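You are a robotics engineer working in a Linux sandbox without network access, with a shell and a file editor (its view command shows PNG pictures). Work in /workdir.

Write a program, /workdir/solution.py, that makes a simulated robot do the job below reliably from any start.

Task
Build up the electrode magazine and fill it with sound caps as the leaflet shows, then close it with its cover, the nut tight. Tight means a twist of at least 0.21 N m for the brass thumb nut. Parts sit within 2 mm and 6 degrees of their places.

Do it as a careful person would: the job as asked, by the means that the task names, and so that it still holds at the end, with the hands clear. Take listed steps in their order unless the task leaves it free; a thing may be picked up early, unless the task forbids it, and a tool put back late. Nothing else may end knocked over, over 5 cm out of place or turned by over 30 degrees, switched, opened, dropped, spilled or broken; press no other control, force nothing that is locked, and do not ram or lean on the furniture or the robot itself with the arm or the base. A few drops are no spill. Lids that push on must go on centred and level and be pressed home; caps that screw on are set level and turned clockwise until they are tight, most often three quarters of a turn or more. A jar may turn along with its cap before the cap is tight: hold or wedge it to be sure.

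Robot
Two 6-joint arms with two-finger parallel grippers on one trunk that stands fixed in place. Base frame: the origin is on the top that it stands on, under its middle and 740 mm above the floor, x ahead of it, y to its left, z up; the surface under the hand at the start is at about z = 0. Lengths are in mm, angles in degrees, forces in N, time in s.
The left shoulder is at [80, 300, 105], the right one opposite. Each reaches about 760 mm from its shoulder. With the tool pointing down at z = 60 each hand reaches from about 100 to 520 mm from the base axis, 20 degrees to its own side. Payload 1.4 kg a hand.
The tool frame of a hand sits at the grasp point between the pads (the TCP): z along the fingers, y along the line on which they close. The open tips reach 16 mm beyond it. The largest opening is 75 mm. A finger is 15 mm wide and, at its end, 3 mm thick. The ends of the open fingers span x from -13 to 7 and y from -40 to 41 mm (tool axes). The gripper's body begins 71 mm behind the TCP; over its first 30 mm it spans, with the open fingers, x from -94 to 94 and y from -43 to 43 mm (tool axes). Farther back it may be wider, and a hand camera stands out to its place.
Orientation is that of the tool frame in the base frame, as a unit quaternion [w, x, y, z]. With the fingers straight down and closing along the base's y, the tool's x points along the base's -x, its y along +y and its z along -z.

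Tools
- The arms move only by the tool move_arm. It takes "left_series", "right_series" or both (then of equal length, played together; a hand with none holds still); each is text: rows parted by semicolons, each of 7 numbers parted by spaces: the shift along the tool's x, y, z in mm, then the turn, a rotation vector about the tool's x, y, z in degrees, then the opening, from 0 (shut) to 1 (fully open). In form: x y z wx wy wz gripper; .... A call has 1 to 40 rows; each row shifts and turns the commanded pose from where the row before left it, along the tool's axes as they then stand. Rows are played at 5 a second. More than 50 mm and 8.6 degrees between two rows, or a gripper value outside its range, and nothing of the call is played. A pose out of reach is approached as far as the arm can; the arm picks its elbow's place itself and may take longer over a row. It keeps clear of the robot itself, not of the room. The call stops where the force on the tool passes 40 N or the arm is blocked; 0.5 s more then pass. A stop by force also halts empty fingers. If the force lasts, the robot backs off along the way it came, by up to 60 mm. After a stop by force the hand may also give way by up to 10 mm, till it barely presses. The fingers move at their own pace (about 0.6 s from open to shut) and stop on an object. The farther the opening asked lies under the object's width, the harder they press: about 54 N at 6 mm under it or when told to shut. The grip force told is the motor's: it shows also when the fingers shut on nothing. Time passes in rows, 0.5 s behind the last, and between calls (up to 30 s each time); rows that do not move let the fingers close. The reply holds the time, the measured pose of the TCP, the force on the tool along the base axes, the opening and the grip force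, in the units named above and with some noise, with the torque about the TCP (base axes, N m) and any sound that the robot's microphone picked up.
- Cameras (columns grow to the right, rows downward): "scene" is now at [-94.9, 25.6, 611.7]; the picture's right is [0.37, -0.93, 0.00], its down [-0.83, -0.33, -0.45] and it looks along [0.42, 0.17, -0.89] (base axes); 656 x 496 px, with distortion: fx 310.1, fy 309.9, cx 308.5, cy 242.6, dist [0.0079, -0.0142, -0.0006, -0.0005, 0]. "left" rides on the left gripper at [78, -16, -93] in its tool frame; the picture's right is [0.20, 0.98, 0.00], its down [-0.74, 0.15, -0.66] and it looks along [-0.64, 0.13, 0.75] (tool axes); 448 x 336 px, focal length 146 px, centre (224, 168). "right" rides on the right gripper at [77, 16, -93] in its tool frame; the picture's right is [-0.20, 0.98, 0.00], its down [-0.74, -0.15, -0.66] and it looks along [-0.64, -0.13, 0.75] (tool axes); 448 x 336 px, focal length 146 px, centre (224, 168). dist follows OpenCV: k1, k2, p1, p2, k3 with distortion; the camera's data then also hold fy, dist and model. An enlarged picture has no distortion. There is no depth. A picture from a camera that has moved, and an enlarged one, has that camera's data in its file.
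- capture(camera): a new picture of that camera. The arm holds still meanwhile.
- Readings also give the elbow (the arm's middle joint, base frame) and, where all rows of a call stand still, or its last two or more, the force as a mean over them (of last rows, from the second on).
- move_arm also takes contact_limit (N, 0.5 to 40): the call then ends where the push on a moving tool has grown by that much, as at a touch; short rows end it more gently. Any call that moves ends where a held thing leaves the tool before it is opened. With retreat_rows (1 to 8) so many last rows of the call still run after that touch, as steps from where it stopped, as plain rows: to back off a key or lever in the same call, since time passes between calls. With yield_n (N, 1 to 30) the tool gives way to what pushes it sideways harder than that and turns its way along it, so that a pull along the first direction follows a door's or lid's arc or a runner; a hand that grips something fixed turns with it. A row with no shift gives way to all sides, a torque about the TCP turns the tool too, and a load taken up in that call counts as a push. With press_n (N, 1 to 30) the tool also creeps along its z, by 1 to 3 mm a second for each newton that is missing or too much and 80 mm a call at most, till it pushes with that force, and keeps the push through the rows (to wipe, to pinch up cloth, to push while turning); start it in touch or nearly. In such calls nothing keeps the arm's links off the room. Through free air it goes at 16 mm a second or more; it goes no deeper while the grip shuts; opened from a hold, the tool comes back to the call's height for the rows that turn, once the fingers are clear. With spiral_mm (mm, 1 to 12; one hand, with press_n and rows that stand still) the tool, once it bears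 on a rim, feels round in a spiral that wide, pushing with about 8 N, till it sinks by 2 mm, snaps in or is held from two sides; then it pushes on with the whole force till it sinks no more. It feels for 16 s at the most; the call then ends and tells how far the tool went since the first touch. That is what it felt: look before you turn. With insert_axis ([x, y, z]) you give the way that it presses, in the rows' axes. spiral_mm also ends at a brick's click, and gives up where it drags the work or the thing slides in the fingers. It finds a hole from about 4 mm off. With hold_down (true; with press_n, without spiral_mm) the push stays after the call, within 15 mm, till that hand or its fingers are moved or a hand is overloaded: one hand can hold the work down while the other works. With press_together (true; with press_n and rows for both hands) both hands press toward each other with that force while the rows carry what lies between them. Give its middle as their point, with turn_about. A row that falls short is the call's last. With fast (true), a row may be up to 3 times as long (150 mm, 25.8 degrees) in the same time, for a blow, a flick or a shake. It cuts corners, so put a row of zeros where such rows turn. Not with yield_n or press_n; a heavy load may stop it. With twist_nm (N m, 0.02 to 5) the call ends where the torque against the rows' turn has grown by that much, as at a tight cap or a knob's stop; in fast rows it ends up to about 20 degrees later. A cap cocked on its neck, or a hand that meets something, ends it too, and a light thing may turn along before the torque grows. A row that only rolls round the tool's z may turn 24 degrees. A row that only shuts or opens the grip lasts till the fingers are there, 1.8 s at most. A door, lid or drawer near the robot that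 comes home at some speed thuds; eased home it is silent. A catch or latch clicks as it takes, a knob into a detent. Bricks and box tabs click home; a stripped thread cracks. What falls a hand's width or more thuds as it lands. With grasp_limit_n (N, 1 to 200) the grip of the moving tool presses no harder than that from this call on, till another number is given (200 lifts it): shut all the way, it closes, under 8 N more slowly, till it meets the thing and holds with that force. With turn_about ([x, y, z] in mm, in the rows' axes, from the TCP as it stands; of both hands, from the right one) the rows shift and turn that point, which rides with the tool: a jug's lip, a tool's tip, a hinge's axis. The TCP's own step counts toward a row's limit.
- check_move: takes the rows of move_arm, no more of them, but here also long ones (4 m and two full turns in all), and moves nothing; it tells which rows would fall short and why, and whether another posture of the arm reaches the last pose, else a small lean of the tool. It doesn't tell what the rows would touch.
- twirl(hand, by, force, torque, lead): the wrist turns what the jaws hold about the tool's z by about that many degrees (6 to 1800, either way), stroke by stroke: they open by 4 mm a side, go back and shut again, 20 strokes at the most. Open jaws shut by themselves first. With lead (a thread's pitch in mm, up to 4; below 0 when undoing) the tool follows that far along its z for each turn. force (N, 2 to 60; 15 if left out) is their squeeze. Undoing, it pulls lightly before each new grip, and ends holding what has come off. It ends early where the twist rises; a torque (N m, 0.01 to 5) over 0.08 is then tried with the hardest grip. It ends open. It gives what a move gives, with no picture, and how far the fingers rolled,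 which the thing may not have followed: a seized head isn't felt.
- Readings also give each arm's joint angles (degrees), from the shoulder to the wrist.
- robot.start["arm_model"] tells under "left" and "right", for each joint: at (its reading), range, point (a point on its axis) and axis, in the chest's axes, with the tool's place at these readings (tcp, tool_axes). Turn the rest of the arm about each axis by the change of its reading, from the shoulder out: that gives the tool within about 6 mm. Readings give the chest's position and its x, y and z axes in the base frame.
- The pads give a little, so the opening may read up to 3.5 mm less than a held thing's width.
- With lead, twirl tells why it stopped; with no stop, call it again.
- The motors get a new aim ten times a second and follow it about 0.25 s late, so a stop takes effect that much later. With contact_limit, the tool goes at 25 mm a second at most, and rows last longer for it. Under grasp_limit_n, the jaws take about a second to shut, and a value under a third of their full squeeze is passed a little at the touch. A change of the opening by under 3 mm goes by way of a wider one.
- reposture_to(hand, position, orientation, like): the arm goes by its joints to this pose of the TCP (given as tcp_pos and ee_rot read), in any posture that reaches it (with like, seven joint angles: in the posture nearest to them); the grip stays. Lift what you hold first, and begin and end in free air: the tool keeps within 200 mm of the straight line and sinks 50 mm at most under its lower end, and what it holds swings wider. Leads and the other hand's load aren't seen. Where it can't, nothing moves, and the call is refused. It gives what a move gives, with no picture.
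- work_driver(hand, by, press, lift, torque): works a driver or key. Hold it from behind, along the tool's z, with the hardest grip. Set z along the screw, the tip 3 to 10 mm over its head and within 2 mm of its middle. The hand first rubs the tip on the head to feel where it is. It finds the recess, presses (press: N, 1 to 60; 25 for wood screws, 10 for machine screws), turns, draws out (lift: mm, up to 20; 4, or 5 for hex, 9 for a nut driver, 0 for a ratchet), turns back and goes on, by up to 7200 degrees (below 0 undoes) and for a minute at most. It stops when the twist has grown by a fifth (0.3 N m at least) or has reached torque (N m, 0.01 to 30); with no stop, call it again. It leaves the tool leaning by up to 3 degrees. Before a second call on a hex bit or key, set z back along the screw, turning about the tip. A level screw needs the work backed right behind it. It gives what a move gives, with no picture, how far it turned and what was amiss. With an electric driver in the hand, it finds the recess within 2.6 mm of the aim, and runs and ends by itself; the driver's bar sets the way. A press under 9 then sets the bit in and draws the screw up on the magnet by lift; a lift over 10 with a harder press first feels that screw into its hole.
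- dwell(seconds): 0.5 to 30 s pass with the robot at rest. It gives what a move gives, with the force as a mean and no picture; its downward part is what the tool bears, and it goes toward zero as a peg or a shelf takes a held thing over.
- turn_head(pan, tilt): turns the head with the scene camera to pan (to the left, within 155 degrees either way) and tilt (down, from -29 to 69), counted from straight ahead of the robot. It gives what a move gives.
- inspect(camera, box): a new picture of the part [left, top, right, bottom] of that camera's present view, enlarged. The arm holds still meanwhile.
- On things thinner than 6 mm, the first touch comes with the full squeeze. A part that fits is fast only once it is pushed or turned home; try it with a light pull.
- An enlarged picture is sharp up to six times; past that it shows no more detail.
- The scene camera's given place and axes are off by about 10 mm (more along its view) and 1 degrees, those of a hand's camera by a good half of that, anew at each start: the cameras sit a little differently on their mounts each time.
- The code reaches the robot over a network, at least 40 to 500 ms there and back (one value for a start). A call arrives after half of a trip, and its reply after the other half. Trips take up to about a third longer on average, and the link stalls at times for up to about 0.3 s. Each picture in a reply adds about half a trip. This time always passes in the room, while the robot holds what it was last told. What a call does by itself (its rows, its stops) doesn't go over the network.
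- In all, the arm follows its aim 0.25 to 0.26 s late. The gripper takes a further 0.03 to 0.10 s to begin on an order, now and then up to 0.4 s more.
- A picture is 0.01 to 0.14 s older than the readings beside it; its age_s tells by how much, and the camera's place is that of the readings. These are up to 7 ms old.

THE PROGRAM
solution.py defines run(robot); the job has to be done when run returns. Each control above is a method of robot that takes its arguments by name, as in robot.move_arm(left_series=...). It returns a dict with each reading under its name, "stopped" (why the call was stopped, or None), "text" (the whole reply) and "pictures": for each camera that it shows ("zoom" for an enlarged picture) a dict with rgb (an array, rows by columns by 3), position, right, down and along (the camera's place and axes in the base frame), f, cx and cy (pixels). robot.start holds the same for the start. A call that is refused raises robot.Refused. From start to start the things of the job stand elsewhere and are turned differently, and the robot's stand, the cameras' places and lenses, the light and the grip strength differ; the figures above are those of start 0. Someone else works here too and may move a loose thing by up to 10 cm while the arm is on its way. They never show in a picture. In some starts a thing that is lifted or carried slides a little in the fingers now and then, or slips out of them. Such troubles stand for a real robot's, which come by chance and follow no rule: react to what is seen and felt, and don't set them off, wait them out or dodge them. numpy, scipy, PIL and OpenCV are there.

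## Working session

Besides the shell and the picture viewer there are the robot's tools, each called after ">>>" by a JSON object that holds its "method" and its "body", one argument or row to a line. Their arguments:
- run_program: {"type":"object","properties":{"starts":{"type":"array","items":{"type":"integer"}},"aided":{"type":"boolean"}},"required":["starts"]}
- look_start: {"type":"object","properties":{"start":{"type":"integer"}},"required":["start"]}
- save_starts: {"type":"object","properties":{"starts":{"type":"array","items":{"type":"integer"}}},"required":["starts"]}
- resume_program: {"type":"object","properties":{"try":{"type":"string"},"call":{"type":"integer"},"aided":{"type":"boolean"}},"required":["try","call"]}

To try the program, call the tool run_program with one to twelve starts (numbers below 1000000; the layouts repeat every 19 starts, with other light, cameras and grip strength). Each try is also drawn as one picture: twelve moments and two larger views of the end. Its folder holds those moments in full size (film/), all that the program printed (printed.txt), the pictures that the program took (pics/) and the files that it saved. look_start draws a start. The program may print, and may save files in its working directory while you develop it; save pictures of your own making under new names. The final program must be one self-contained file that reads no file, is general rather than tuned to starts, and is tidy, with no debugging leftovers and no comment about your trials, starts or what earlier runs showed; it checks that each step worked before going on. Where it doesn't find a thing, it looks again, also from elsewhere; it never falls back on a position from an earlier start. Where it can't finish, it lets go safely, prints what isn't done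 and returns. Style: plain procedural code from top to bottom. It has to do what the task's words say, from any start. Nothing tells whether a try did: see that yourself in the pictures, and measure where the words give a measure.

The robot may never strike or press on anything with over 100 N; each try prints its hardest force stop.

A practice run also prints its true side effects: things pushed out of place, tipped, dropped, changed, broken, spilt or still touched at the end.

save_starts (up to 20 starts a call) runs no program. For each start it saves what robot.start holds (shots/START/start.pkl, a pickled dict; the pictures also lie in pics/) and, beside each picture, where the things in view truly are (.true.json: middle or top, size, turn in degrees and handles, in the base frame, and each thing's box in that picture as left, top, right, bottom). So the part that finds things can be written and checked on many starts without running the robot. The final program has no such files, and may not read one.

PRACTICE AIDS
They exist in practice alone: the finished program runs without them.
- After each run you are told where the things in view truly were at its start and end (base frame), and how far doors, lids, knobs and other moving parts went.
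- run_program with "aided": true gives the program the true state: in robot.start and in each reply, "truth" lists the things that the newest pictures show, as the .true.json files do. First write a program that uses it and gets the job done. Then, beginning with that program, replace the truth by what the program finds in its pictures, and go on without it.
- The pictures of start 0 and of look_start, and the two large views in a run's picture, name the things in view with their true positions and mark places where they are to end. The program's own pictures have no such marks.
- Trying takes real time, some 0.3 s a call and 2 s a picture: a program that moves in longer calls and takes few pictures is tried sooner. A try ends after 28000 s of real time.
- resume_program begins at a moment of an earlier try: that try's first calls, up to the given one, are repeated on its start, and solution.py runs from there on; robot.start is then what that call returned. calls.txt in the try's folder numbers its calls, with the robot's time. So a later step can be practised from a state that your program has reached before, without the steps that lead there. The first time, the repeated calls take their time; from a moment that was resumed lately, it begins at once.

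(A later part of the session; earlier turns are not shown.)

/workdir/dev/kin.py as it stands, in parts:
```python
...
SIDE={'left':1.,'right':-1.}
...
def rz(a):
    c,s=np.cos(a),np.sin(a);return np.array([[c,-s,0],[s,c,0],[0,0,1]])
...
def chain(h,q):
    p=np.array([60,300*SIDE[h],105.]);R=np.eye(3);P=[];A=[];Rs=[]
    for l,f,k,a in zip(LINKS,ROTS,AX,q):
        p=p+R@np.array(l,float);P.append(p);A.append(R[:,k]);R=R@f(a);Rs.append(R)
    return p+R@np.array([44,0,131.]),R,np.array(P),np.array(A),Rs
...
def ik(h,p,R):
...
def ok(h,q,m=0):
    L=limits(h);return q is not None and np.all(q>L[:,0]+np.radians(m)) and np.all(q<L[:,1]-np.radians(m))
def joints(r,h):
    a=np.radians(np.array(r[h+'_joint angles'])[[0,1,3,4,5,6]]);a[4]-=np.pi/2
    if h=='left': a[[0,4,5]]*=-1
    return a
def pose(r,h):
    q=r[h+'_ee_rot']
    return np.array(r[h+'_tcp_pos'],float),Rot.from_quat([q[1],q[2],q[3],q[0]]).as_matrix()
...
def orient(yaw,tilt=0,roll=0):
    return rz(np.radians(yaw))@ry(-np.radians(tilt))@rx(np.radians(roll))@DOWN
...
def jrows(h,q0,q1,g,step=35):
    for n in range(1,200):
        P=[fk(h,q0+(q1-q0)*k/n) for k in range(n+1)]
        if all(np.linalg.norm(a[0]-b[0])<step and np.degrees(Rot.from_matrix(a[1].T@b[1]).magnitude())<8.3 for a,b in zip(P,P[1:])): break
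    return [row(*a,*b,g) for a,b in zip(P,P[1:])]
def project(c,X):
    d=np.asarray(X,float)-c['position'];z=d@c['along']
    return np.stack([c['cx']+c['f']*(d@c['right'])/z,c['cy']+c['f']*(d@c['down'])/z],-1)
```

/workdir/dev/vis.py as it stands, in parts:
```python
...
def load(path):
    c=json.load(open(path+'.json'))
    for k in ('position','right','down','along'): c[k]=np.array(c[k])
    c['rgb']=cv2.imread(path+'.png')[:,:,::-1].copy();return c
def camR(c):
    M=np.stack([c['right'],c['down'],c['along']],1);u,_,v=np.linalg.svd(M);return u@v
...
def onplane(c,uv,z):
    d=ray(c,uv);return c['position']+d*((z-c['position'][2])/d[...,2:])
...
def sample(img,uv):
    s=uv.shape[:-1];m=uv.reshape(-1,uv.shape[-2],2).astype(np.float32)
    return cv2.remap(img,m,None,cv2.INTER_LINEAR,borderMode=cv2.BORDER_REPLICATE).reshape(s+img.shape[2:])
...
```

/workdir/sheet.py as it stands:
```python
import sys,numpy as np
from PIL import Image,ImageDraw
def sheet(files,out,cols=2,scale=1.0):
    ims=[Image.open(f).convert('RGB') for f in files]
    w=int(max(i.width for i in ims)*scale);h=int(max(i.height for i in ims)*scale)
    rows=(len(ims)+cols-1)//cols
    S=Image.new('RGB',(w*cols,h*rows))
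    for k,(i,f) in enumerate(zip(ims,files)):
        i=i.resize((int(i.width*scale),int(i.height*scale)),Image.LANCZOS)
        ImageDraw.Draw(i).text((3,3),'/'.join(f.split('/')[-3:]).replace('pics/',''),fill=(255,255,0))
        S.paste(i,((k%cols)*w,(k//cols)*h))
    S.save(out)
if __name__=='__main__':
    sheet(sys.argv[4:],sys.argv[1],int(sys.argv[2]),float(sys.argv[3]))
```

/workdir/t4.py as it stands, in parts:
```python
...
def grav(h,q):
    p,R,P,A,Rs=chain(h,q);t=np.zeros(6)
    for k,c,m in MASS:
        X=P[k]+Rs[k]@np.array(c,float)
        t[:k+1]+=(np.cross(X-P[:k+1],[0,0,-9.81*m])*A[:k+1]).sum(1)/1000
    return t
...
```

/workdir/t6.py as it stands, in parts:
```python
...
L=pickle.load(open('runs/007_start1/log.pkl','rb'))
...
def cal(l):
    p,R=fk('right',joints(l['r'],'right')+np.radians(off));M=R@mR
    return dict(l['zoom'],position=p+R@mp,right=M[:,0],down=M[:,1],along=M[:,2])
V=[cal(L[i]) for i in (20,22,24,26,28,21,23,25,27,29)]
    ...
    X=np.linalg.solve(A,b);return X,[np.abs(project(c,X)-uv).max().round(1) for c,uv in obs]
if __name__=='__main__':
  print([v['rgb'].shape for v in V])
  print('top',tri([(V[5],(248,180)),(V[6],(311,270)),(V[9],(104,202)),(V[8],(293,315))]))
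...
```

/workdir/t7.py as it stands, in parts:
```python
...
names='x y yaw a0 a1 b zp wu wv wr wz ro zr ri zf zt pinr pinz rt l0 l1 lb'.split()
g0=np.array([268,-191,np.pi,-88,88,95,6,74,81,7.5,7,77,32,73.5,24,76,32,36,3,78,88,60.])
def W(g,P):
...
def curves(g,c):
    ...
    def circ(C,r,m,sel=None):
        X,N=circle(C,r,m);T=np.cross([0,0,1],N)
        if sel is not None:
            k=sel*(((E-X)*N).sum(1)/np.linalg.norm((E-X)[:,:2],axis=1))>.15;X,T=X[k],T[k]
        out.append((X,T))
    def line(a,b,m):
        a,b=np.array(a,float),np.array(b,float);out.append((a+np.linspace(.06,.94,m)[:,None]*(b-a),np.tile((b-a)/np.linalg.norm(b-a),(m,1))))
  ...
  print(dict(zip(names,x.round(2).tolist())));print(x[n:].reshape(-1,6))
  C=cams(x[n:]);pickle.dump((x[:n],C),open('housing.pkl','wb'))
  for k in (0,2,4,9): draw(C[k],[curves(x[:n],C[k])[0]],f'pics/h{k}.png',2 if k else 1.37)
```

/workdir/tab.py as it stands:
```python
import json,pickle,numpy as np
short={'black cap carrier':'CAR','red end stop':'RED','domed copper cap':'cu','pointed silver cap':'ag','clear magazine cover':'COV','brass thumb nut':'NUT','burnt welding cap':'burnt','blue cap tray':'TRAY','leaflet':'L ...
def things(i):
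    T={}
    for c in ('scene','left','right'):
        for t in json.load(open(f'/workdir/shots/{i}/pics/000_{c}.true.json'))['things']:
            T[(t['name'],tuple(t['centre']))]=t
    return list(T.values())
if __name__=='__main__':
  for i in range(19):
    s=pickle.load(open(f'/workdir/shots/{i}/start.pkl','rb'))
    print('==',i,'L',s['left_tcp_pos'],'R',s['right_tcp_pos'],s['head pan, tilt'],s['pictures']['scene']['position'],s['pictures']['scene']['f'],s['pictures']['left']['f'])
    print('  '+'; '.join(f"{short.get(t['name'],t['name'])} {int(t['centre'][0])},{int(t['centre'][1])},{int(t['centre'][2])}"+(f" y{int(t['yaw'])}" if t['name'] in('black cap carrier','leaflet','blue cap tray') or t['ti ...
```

View /workdir/pics/a.png

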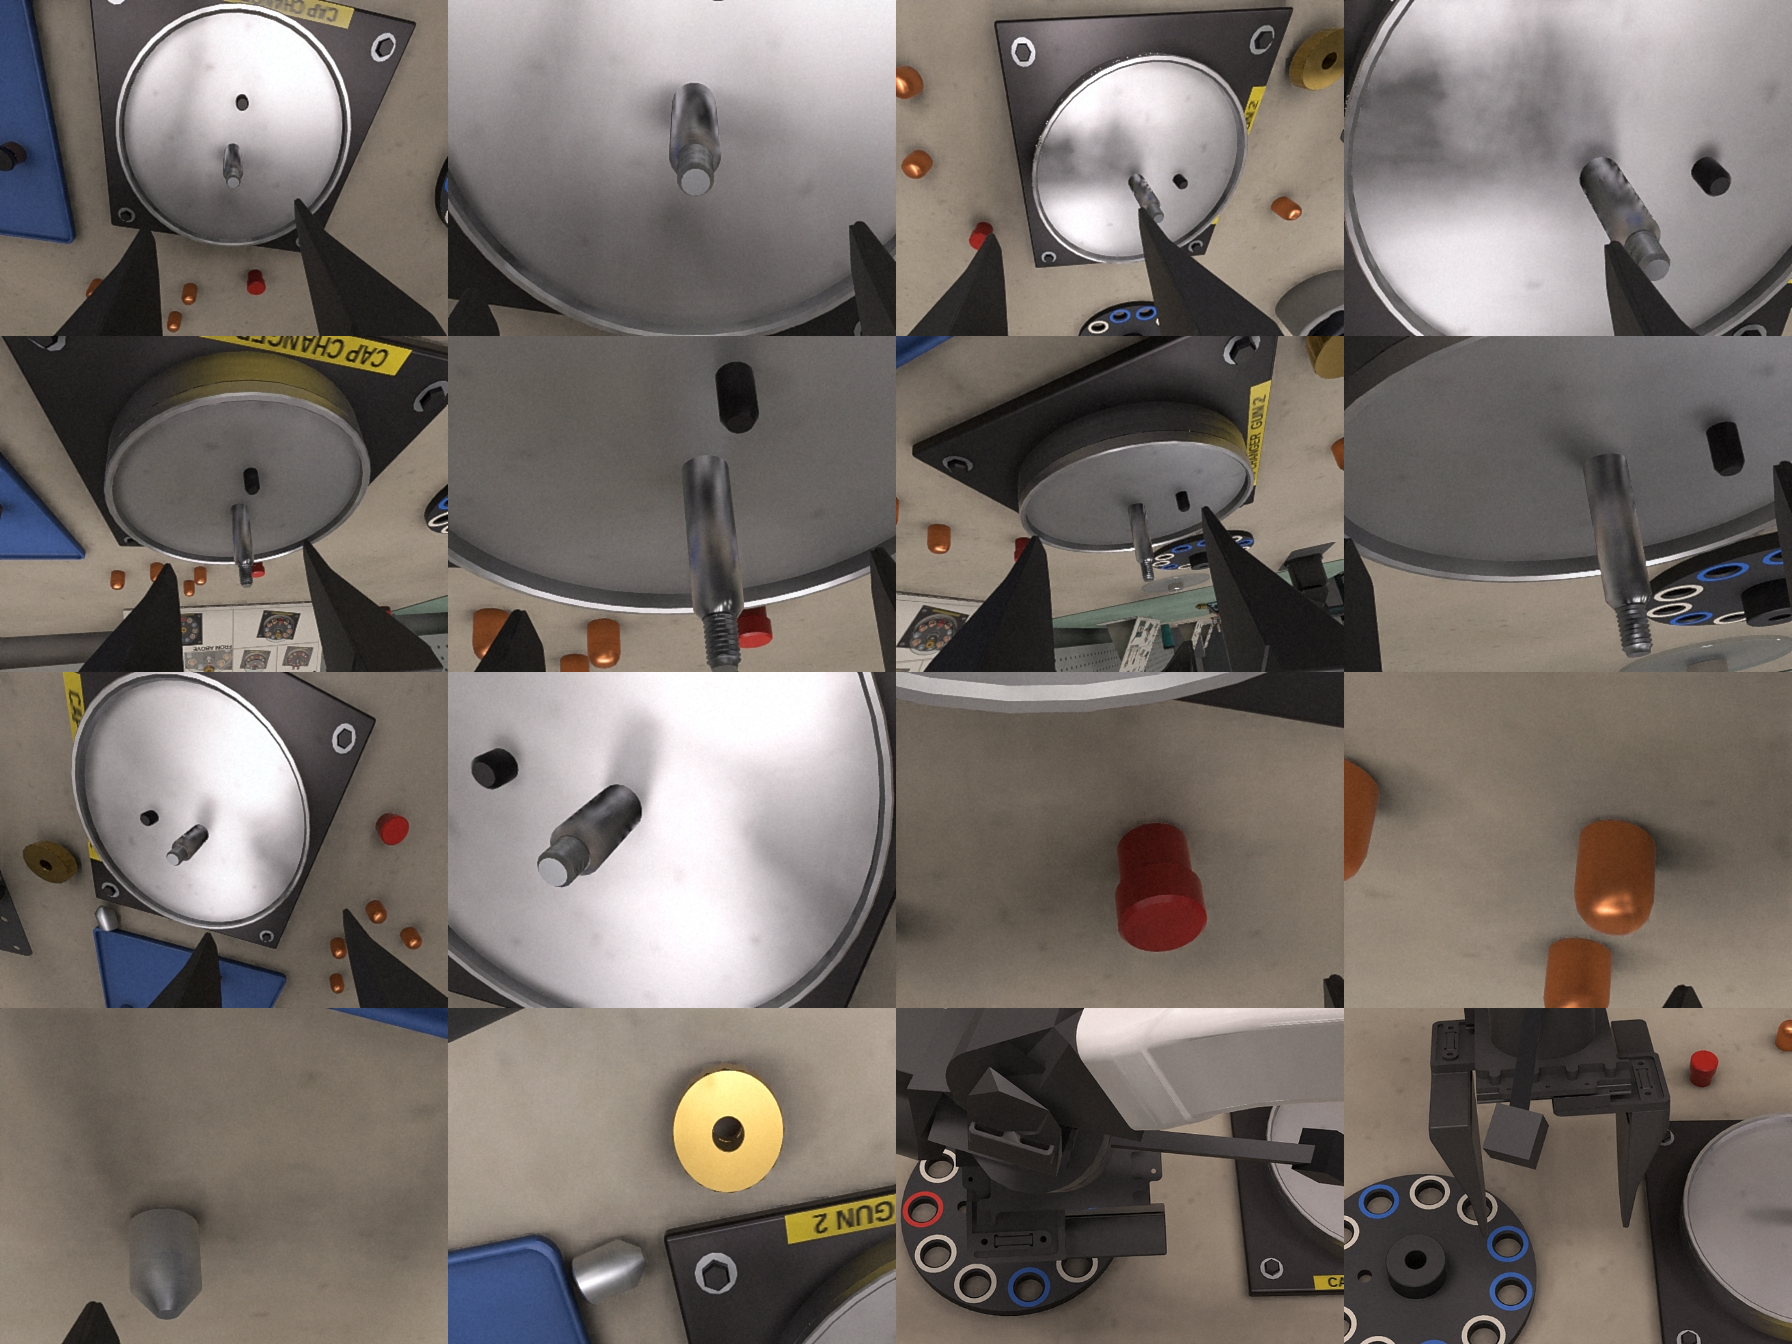

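```bash
cd /workdir; python3 - <<'EOF'
s=open('t7.py').read()
s=s.replace("k=sel*(((E-X)*N).sum(1)/np.linalg.norm((E-X)[:,:2],axis=1))>.15","k=sel*(((E-75*N)*N).sum(1)/np.linalg.norm((E-75*N)[:,:2],axis=1))>.15")
s=s.replace("g0=np.array([268,-191,np.pi,-88,88,95,6,74,81,7.5,7,77,32,73.5,24,76,32,36,3,78,88,60.])","g0=np.array([268,-191,np.pi,-87,89,94.5,8,73.5,80.5,7,8.5,76,31,73,23,75,32,34,3,77,87,54.])")
open('t7.py','w').write(s)
EOF
python3 t7.py | tail -13; python3 sheet.py pics/c.png 2 .8 pics/h0.png pics/h2.png pics/h4.png pics/h9.png
```

```text
 [-1.89  3.02  0.34  0.06 -0.37  2.63]]
1.0102518114827679
0.7599656601691136
0.5525895482826642
0.37601953018404366
0.35697148550328783
{'x': 268.45, 'y': -192.96, 'yaw': 3.13, 'a0': -87.44, 'a1': 87.61, 'b': 94.31, 'zp': 7.18, 'wu': 73.78, 'wv': 80.62, 'wr': 5.61, 'wz': 9.88, 'ro': 76.77, 'zr': 30.04, 'ri': 73.46, 'zf': 23.52, 'zt': 75.78, 'pinr': 31.85, 'pinz': 34.43, 'rt': 3.05, 'l0': 78.07, 'l1': 87.14, 'lb': 54.99}
[[ 6.73  0.   -0.    0.28  0.24 -1.29]
 [-1.54 -4.26 -1.29  1.05 -0.73  1.39]
 [ 0.32 -3.5  -1.12  1.56 -0.1   0.2 ]
 [-2.24 -5.49 -3.26  1.62 -0.97  1.36]
 [ 4.28 -1.   -0.57 -0.12 -1.01  1.91]
 [-0.46 -1.04  1.29  0.72 -1.11  0.94]]
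```

View /workdir/pics/c.png

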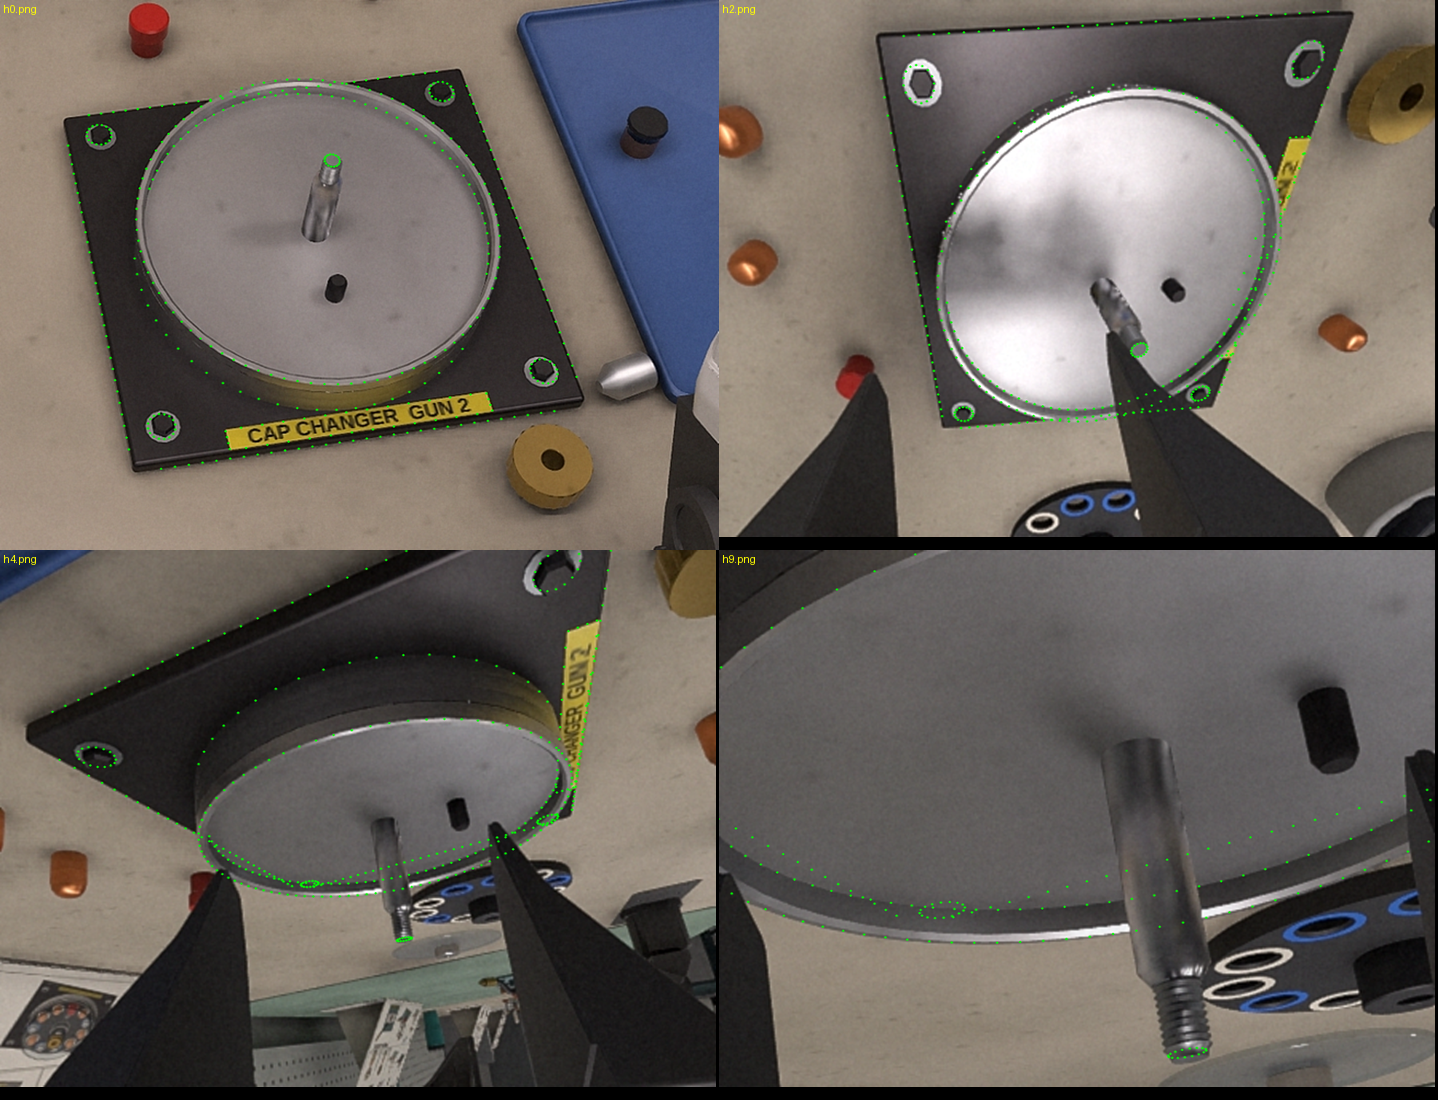

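```bash
cd /workdir; cat > t8.py <<'EOF'
exec(open('t6.py').read().split("if __name__=='__main__':\n  print([v")[0])
g,C=pickle.load(open('housing.pkl','rb'))
def side(c,P,z0,z1,half=14,s=12):
    d=c['position']-np.r_[P,0];d[2]=0;d/=np.linalg.norm(d);t=np.cross([0,0,1],d)
    u=np.arange(-half,half,1/s);z=np.arange(z1,z0,-1/s)
    X=np.r_[P,0]+u[None,:,None]*t+z[:,None,None]*np.array([0,0,1])
    im=np.clip(sample(c['rgb'].astype(np.float32),project(c,X))*1.4,0,255).astype(np.uint8)[:,:,::-1].copy()
    for zz in range(int(z0),int(z1),2):
        y=int((z1-zz)*s);cv2.line(im,(0,y),(12 if zz%10 else 30,y),(0,255,0));
        if zz%10==0: cv2.putText(im,str(zz),(32,y+4),0,.45,(0,255,0))
    for uu in range(-half,half,2): x=int((uu+half)*s);cv2.line(im,(x,0),(x,25 if uu%8==0 else 10),(0,255,0))
    e=c['position']-np.r_[P,(z0+z1)/2];print('elev',np.degrees(np.arcsin(e[2]/np.linalg.norm(e))))
    return im
ims=[side(C[9],g[:2],16,82),side(C[9],g[:2]+31.85*np.array([np.cos(g[2]),np.sin(g[2])]),16,82,8)]
col=[]
for i,px in ((30,(256,165)),(31,(273,163)),(32,(163,213))):
    c=cal(L[i]);P=onplane(c,px,0);col.append(side(c,P[:2],-5,28,14,12))
H=ims[0].shape[0]
col=[np.vstack([c,np.zeros((H-c.shape[0],c.shape[1],3),np.uint8)]) for c in col]
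cv2.imwrite('pics/c.png',np.hstack(ims+col))
EOF
python3 t8.py
```

```text
elev 19.107976417142492
elev 19.547494284686916
elev 39.84439043538487
elev 34.716616436150815
elev 28.067156594083368
```

View /workdir/pics/c.png

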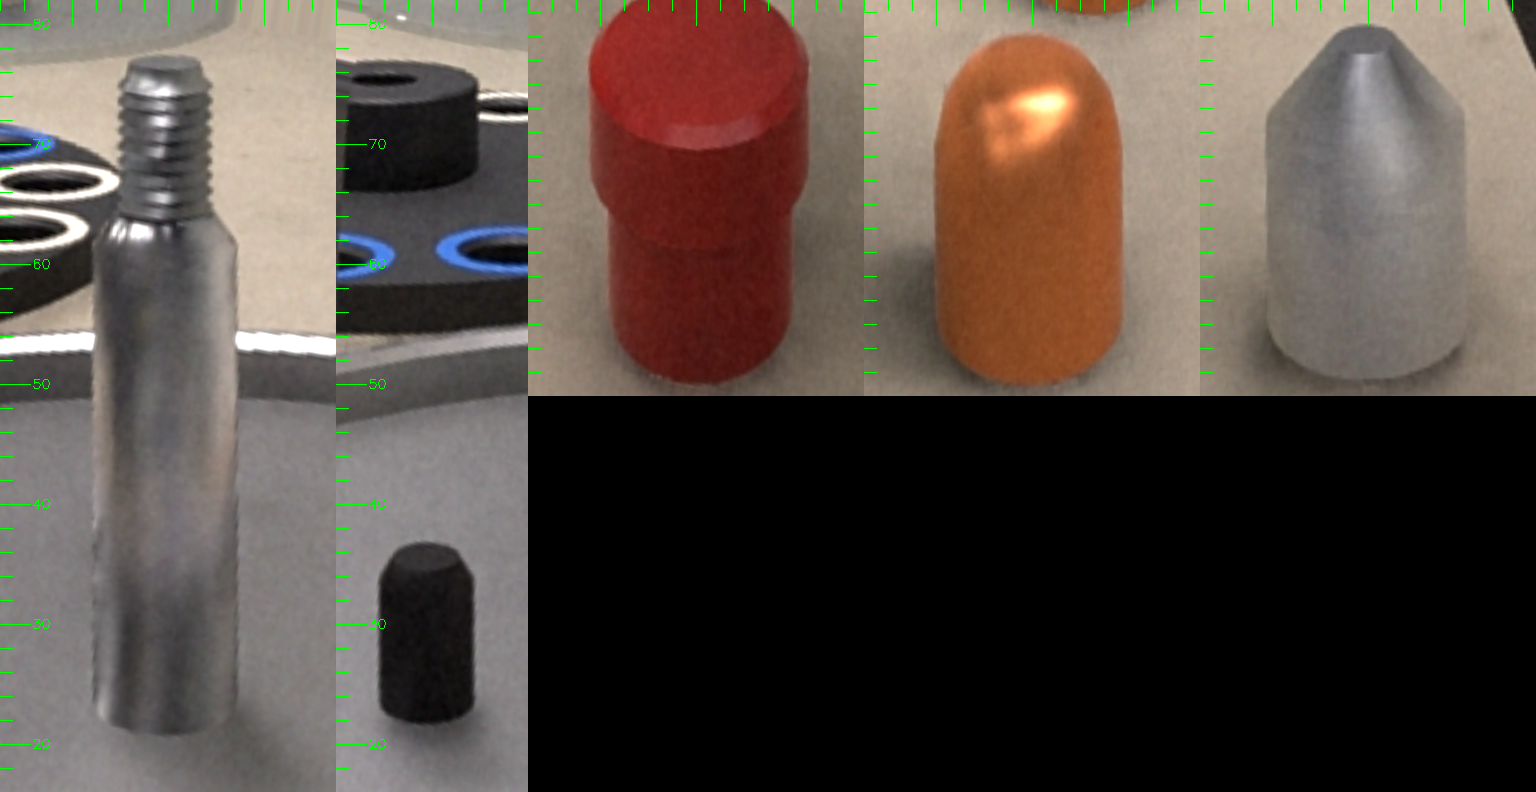

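```bash
cd /workdir; cat > t9.py <<'EOF'
exec(open('dev/kin.py').read());exec(open('dev/vis.py').read());exec(open('t4.py').read().split("if __name__")[0].split("\n",1)[1])
L=pickle.load(open('runs/007_start1/log.pkl','rb'));g,Cs=pickle.load(open('housing.pkl','rb'))
D=[d for d in pickle.load(open('cal1.pkl','rb')) if d['h']=='right'];h='right'
for d in D: d['k']=0;d['C']=np.r_[d['C'],8]
for i,c in zip((20,22,24,26,28),Cs[1:6]):
    l=L[i];C=np.array([266.8,-190.7,15]);Z=rz(np.pi-g[2])
    D.append(dict(h=h,k=1,q=joints(l['r'],h),pose=pose(l['r'],h),given=(l['zoom']['position'],camR(l['zoom'])),true=(Z@(c['position']-[g[0],g[1],0])+[C[0],C[1],0],Z@camR(c)),e=np.zeros(6),C=C))
for d in D: d['q']=.5*(d['q']+ik(h,*d['pose']));d['t']=grav(h,d['q'])
for d in D[::3]+D[-5:]:
    p,R=d['pose'];Q=d['true'][1]@d['given'][1].T
    print(np.degrees(d['q']).round(),'given-nominal',(d['given'][0]-p-R@[77.3,16,-93.7]),'tcp err',d['true'][0]+Q@(p-d['given'][0])-p,np.degrees(Rot.from_matrix(Q).as_rotvec()))
mp=np.array([77.3,16,-93.7]);mR=Rot.from_rotvec(np.radians([-29.51,-36.23,96.8])).as_matrix()
for opts in ('os','osT','osTc','osTcR','osTcL','osTcRL'):
    def res(x,full=False):
        out=[]
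        for d in D:
            q=d['q']+np.radians(x[:6]+('c' in opts)*x[18:24]*d['t']+x[24:30]*np.tanh(d['e']/.002))
            p,R,P,A,Rs=chain(h,q)
            if 'L' in opts: p=p+Rs[1][:,2]*x[36]+Rs[2][:,2]*x[37]+Rs[3][:,2]*x[38]
            cp=p+R@(mp+x[6:9]);cR=R@Rot.from_rotvec(np.radians(x[9:12])).as_matrix()@mR
            B=Rot.from_rotvec(np.radians(x[33:36]*('R' in opts))).as_matrix();b=np.array([60,300*SIDE[h],0]);cp=B@(cp-b)+b+x[30:33]*('T' in opts);cR=B@cR
            C=d['C'];y=x[12+3*d['k']:];Z=rz(np.radians(y[2]));tp=Z@(d['true'][0]-C)+C+[y[0],y[1],0];tR=Z@d['true'][1]
            out.append(np.r_[cR@tR.T@(C-tp)+cp-C,3*np.degrees(Rot.from_matrix(cR@tR.T).as_rotvec())])
        out=np.array(out)
        if full: return out
        return np.r_[(out/np.array([.3+.5*d['k'] for d in D])[:,None]).ravel(),x[:6]/3,x[6:9]/4,x[9:12]/.6,x[12:15]/.3,x[15:18]/1,x[18:24]/.3,x[24:30]/.3,x[30:33]/20,x[33:36],x[36:39]/5]
    o=least_squares(res,np.zeros(39));r=res(o.x,True);x=o.x
    print(opts,'cost %.0f'%o.cost,'rms',np.sqrt((r[:26]**2).mean(0))/[1,1,1,3,3,3],np.sqrt((r[26:]**2).mean(0))/[1,1,1,3,3,3],'\n    off',x[:6],'mount',x[6:12],'H',x[15:18],'c',x[18:24],'s',x[24:30],'B',x[30:36],'L',x[36:])
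EOF
python3 t9.py
```

```text
[62. 10. 87. 73. -3. -8.] given-nominal [-1.27  0.5   0.47] tcp err [  4.11 -18.37   0.08] [-3.64  1.33  1.1 ]
[ 66.  21.  68.  71. -10.  11.] given-nominal [-1.31  0.62 -0.22] tcp err [  6.05 -18.85  -2.25] [-3.55  0.63  0.99]
[ 57.  15.  77.  80. -25. -48.] given-nominal [-1.54  0.13 -0.06] tcp err [  7.42 -19.76  -0.49] [-3.08  1.53  1.03]
[ 56.  25.  65.  75.  -3. -66.] given-nominal [-0.84  0.55  0.12] tcp err [  3.89 -18.79  -3.09] [-3.85  1.84  1.24]
[ 54. -17. 113.  45.  -7. -30.] given-nominal [-1.46  0.4  -0.23] tcp err [  2.17 -16.69  -9.52] [-3.38  1.52  1.43]
[50.  4. 93. 81. -1. 52.] given-nominal [-0.89  0.75  0.21] tcp err [ 3.89 -8.83  2.76] [-2.77  1.21  1.38]
[ 34.   7.  96.  61. -19.  93.] given-nominal [-1.11  0.75 -0.21] tcp err [ 5.72 -7.48 -0.8 ] [-2.62  1.84  1.01]
[ 39.  17.  81.  71. -11. 112.] given-nominal [-1.16  0.48  0.1 ] tcp err [ 6.17 -7.11 -0.86] [-2.67  1.75  1.26]
[78. 43. 45. 84. 26. 74.] given-nominal [-1.23  0.24  0.07] tcp err [  5.53 -12.96  -3.74] [-4.05  0.1   1.54]
[ 31.   6. 101.  73.  -1. -68.] given-nominal [-1.19  0.09 -0.06] tcp err [  1.74 -14.     3.56] [-1.29  3.51  0.21]
[ 12.   5. 103.  71.  -1.  71.] given-nominal [-1.04  0.51 -0.12] tcp err [ 5.84 -1.24  2.82] [-0.84  2.69  0.61]
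[ 26.   6. 102.  73.  -1.   6.] given-nominal [-1.45  0.33  0.12] tcp err [ 0.43 -6.47  4.53] [-1.    2.75  0.9 ]
[ 31.   6. 101.  73.  -1. -68.] given-nominal [-1.19  0.09 -0.06] tcp err [  1.74 -14.     3.56] [-1.29  3.51  0.21]
[ 34. -35. 141.  40.   7.  11.] given-nominal [-1.18  0.32  0.  ] tcp err [-3.23 -9.88 -6.79] [-1.75  2.2   0.64]
[ -5. -19. 131.  64. -34. -84.] given-nominal [-1.57  0.51  0.01] tcp err [-1.28 -4.88 -0.75] [0.01 2.92 1.22]
[ 12.   5. 103.  71.  -1.  71.] given-nominal [-1.04  0.51 -0.12] tcp err [ 5.84 -1.24  2.82] [-0.84  2.69  0.61]
os cost 535 rms [1.04 0.82 0.6  0.12 0.17 0.08] [2.03 0.89 0.8  0.64 0.46 0.34] 
    off [-1.73  0.67 -0.05  3.18  0.46 -0.89] mount [ 3.49  3.88 -4.01 -0.32 -0.22 -0.2 ] H [-10.02  -4.57  -1.42] c [-0.  0.  0. -0. -0.  0.] s [-0.19 -0.07  0.   -0.07 -0.11 -0.08] B [0. 0. 0. 0. 0. 0.] L [0. 0. 0.]
osT cost 279 rms [0.63 0.66 0.61 0.13 0.17 0.07] [1.25 0.71 0.52 0.64 0.44 0.34] 
    off [ 0.38  0.22 -1.05  4.62  0.47 -0.86] mount [ 3.06  3.71 -7.37 -0.34 -0.24 -0.19] H [-0.47 -0.04  0.63] c [ 0.  0. -0.  0.  0.  0.] s [-0.16 -0.06 -0.03 -0.08 -0.11 -0.08] B [15.98 -1.17 -9.92  0.    0.    0.  ] L [0. 0. 0.]
osTc cost 210 rms [0.51 0.59 0.54 0.11 0.14 0.08] [1.15 0.43 0.44 0.57 0.27 0.34] 
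    off [ 0.4  -0.52 -1.55  4.45  0.49 -0.73] mount [ 2.93  3.81 -5.97 -0.29 -0.23 -0.19] H [-0.22  0.47  0.52] c [-0.    0.06  0.14  0.27  0.13 -0.  ] s [-0.16 -0.1  -0.04 -0.08 -0.13 -0.09] B [16.44 -0.64 -8.9   0.    0.    0.  ] L [0. 0. 0.]
osTcR cost 117 rms [0.45 0.5  0.22 0.08 0.07 0.05] [1.18 0.27 0.61 0.4  0.23 0.31] 
    off [ 0.31  0.04 -0.74  4.17  0.12 -0.68] mount [ 2.8   3.5  -5.23 -0.35 -0.27 -0.18] H [-0.18  1.04  0.44] c [ 0.    0.05  0.07  0.31  0.67 -0.  ] s [-0.14 -0.09 -0.02 -0.07 -0.14 -0.09] B [18.46 -0.69 -7.34  0.22 -0.74  0.03] L [0. 0. 0.]
osTcL cost 199 rms [0.51 0.55 0.51 0.12 0.13 0.08] [1.23 0.42 0.47 0.58 0.28 0.34] 
    off [ 0.45 -0.45 -1.58  4.26  0.5  -0.73] mount [ 2.8   3.9  -7.18 -0.29 -0.23 -0.2 ] H [-0.46  0.99  0.58] c [ 0.    0.05  0.17  0.35  0.08 -0.  ] s [-0.15 -0.08 -0.04 -0.07 -0.13 -0.09] B [17.48  0.23 -6.88 -0.    0.   -0.  ] L [-0.52 -1.74  2.25]
osTcRL cost 115 rms [0.45 0.49 0.22 0.08 0.07 0.05] [1.22 0.28 0.64 0.4  0.23 0.31] 
    off [ 0.31  0.02 -0.68  4.07  0.13 -0.68] mount [ 2.78  3.53 -5.63 -0.35 -0.26 -0.18] H [-0.21  1.16  0.44] c [ 0.    0.05  0.07  0.35  0.62 -0.  ] s [-0.14 -0.09 -0.02 -0.07 -0.14 -0.09] B [18.6  -0.49 -6.46  0.2  -0.72  0.03] L [-0.36 -0.37  0.64]
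```

```bash
cd /workdir
cat > dev/exp3.py <<'EOF'
def run(robot):
    log=[];state={}
    def strip(r): return {k:v for k,v in r.items() if k!='pictures'}
    def go(qs,g=1):
        rr={h:jrows(h,state[h],q,g) for h,q in qs.items()};n=max(map(len,rr.values()))+2
        r=robot.move_arm(**{h+'_series':';'.join(v+['0 0 0 0 0 0 %f'%g]*(n-len(v))) for h,v in rr.items()})
        state.update(qs)
        if r['stopped'] or max(np.abs(np.degrees(q-joints(r,h))).max() for h,q in qs.items())>4: print('BAD',r['text'])
        return r
    def tuck(h,az):
        a=np.radians(az*SIDE[h]);q=ik(h,np.array([60+165,300*SIDE[h],125.]),orient(0));q[0]=a;return q
    def survey(r,tag,pans):
        for pan in pans:
            robot.turn_head(pan=pan,tilt=55)
            c=robot.capture(camera='scene');full=c['pictures']['scene'];tiles=[]
            log.append(dict(tag=tag,r=strip(r),truth=c['truth'],full=full,tiles=tiles,pan=pan))
            G=np.array([[x,y,0] for x in range(-60,820,20) for y in range(-720,600,20) if y*pan>=0 and min(np.hypot(x-60,y-300),np.hypot(x-60,y+300))<760 and np.hypot(x,y)<900])
            uv=project(full,G);uv=uv[(uv.min(1)>0)&(uv[:,0]<656)&(uv[:,1]<496)];lo,hi=uv.min(0),uv.max(0)
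            n=np.ceil((hi-lo)/[200,148]).astype(int)
            for i in range(n[0]):
                for j in range(n[1]):
                    m=lo+(hi-lo)*(np.array([i,j])+.5)/n
                    if not np.any(np.all(np.abs(uv-m)<(hi-lo)/n/2,axis=1)): continue
                    m=np.clip(m,[112,85],[656-112,496-85])
                    tiles.append(robot.inspect(camera='scene',box=[int(m[0]-112),int(m[1]-85),int(m[0]+112),int(m[1]+85)])['pictures']['zoom'])
    r=robot.start
    for h in SIDE: state[h]=ik(h,*pose(r,h))
    go({h:tuck(h,np.degrees(state[h][0])*SIDE[h]) for h in SIDE})
    r=go({h:tuck(h,0) for h in SIDE});survey(r,'az0',(25,-25))
    r=go({h:tuck(h,100) for h in SIDE});survey(r,'az100',(-25,25))
    T=[t for t in robot.start['truth'] if 'carrier' in t['name']][0]
    if abs(T['centre'][0]-241)<1:
        h='right';go({h:tuck(h,0)});robot.turn_head(pan=0,tilt=50)
        p=np.array([300,20,260.]);y=np.array([-80,0,620])-p;y/=np.linalg.norm(y);z=np.array([0,1.,0]);z-=y*(z@y);z/=np.linalg.norm(z)
        for R,g in ((np.stack([np.cross(y,z),y,z],1),0),(np.stack([np.cross(y,z),y,z],1),1),(np.stack([-y,np.cross(z,-y),z],1),1),(np.stack([-y,np.cross(z,-y),z],1),.2)):
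            q=ik(h,p,R)
            if not ok(h,q): print('no',q);continue
            r=go({h:q},g);s=robot.capture(camera='scene')['pictures']['scene'];pp,RR=pose(r,h)
            for c,w in (([-20,0,-110],130),([-10,0,-20],60)):
                u,v=project(s,pp+RR@np.array(c));log.append(dict(tag='side',r=strip(r),zoom=robot.inspect(camera='scene',box=[int(u-w),int(v-w*.76),int(u+w),int(v+w*.76)])['pictures']['zoom']))
    pickle.dump(log,open('log.pkl','wb'))
EOF
cat dev/kin.py dev/exp3.py > solution.py
```

```text
(no output)
```

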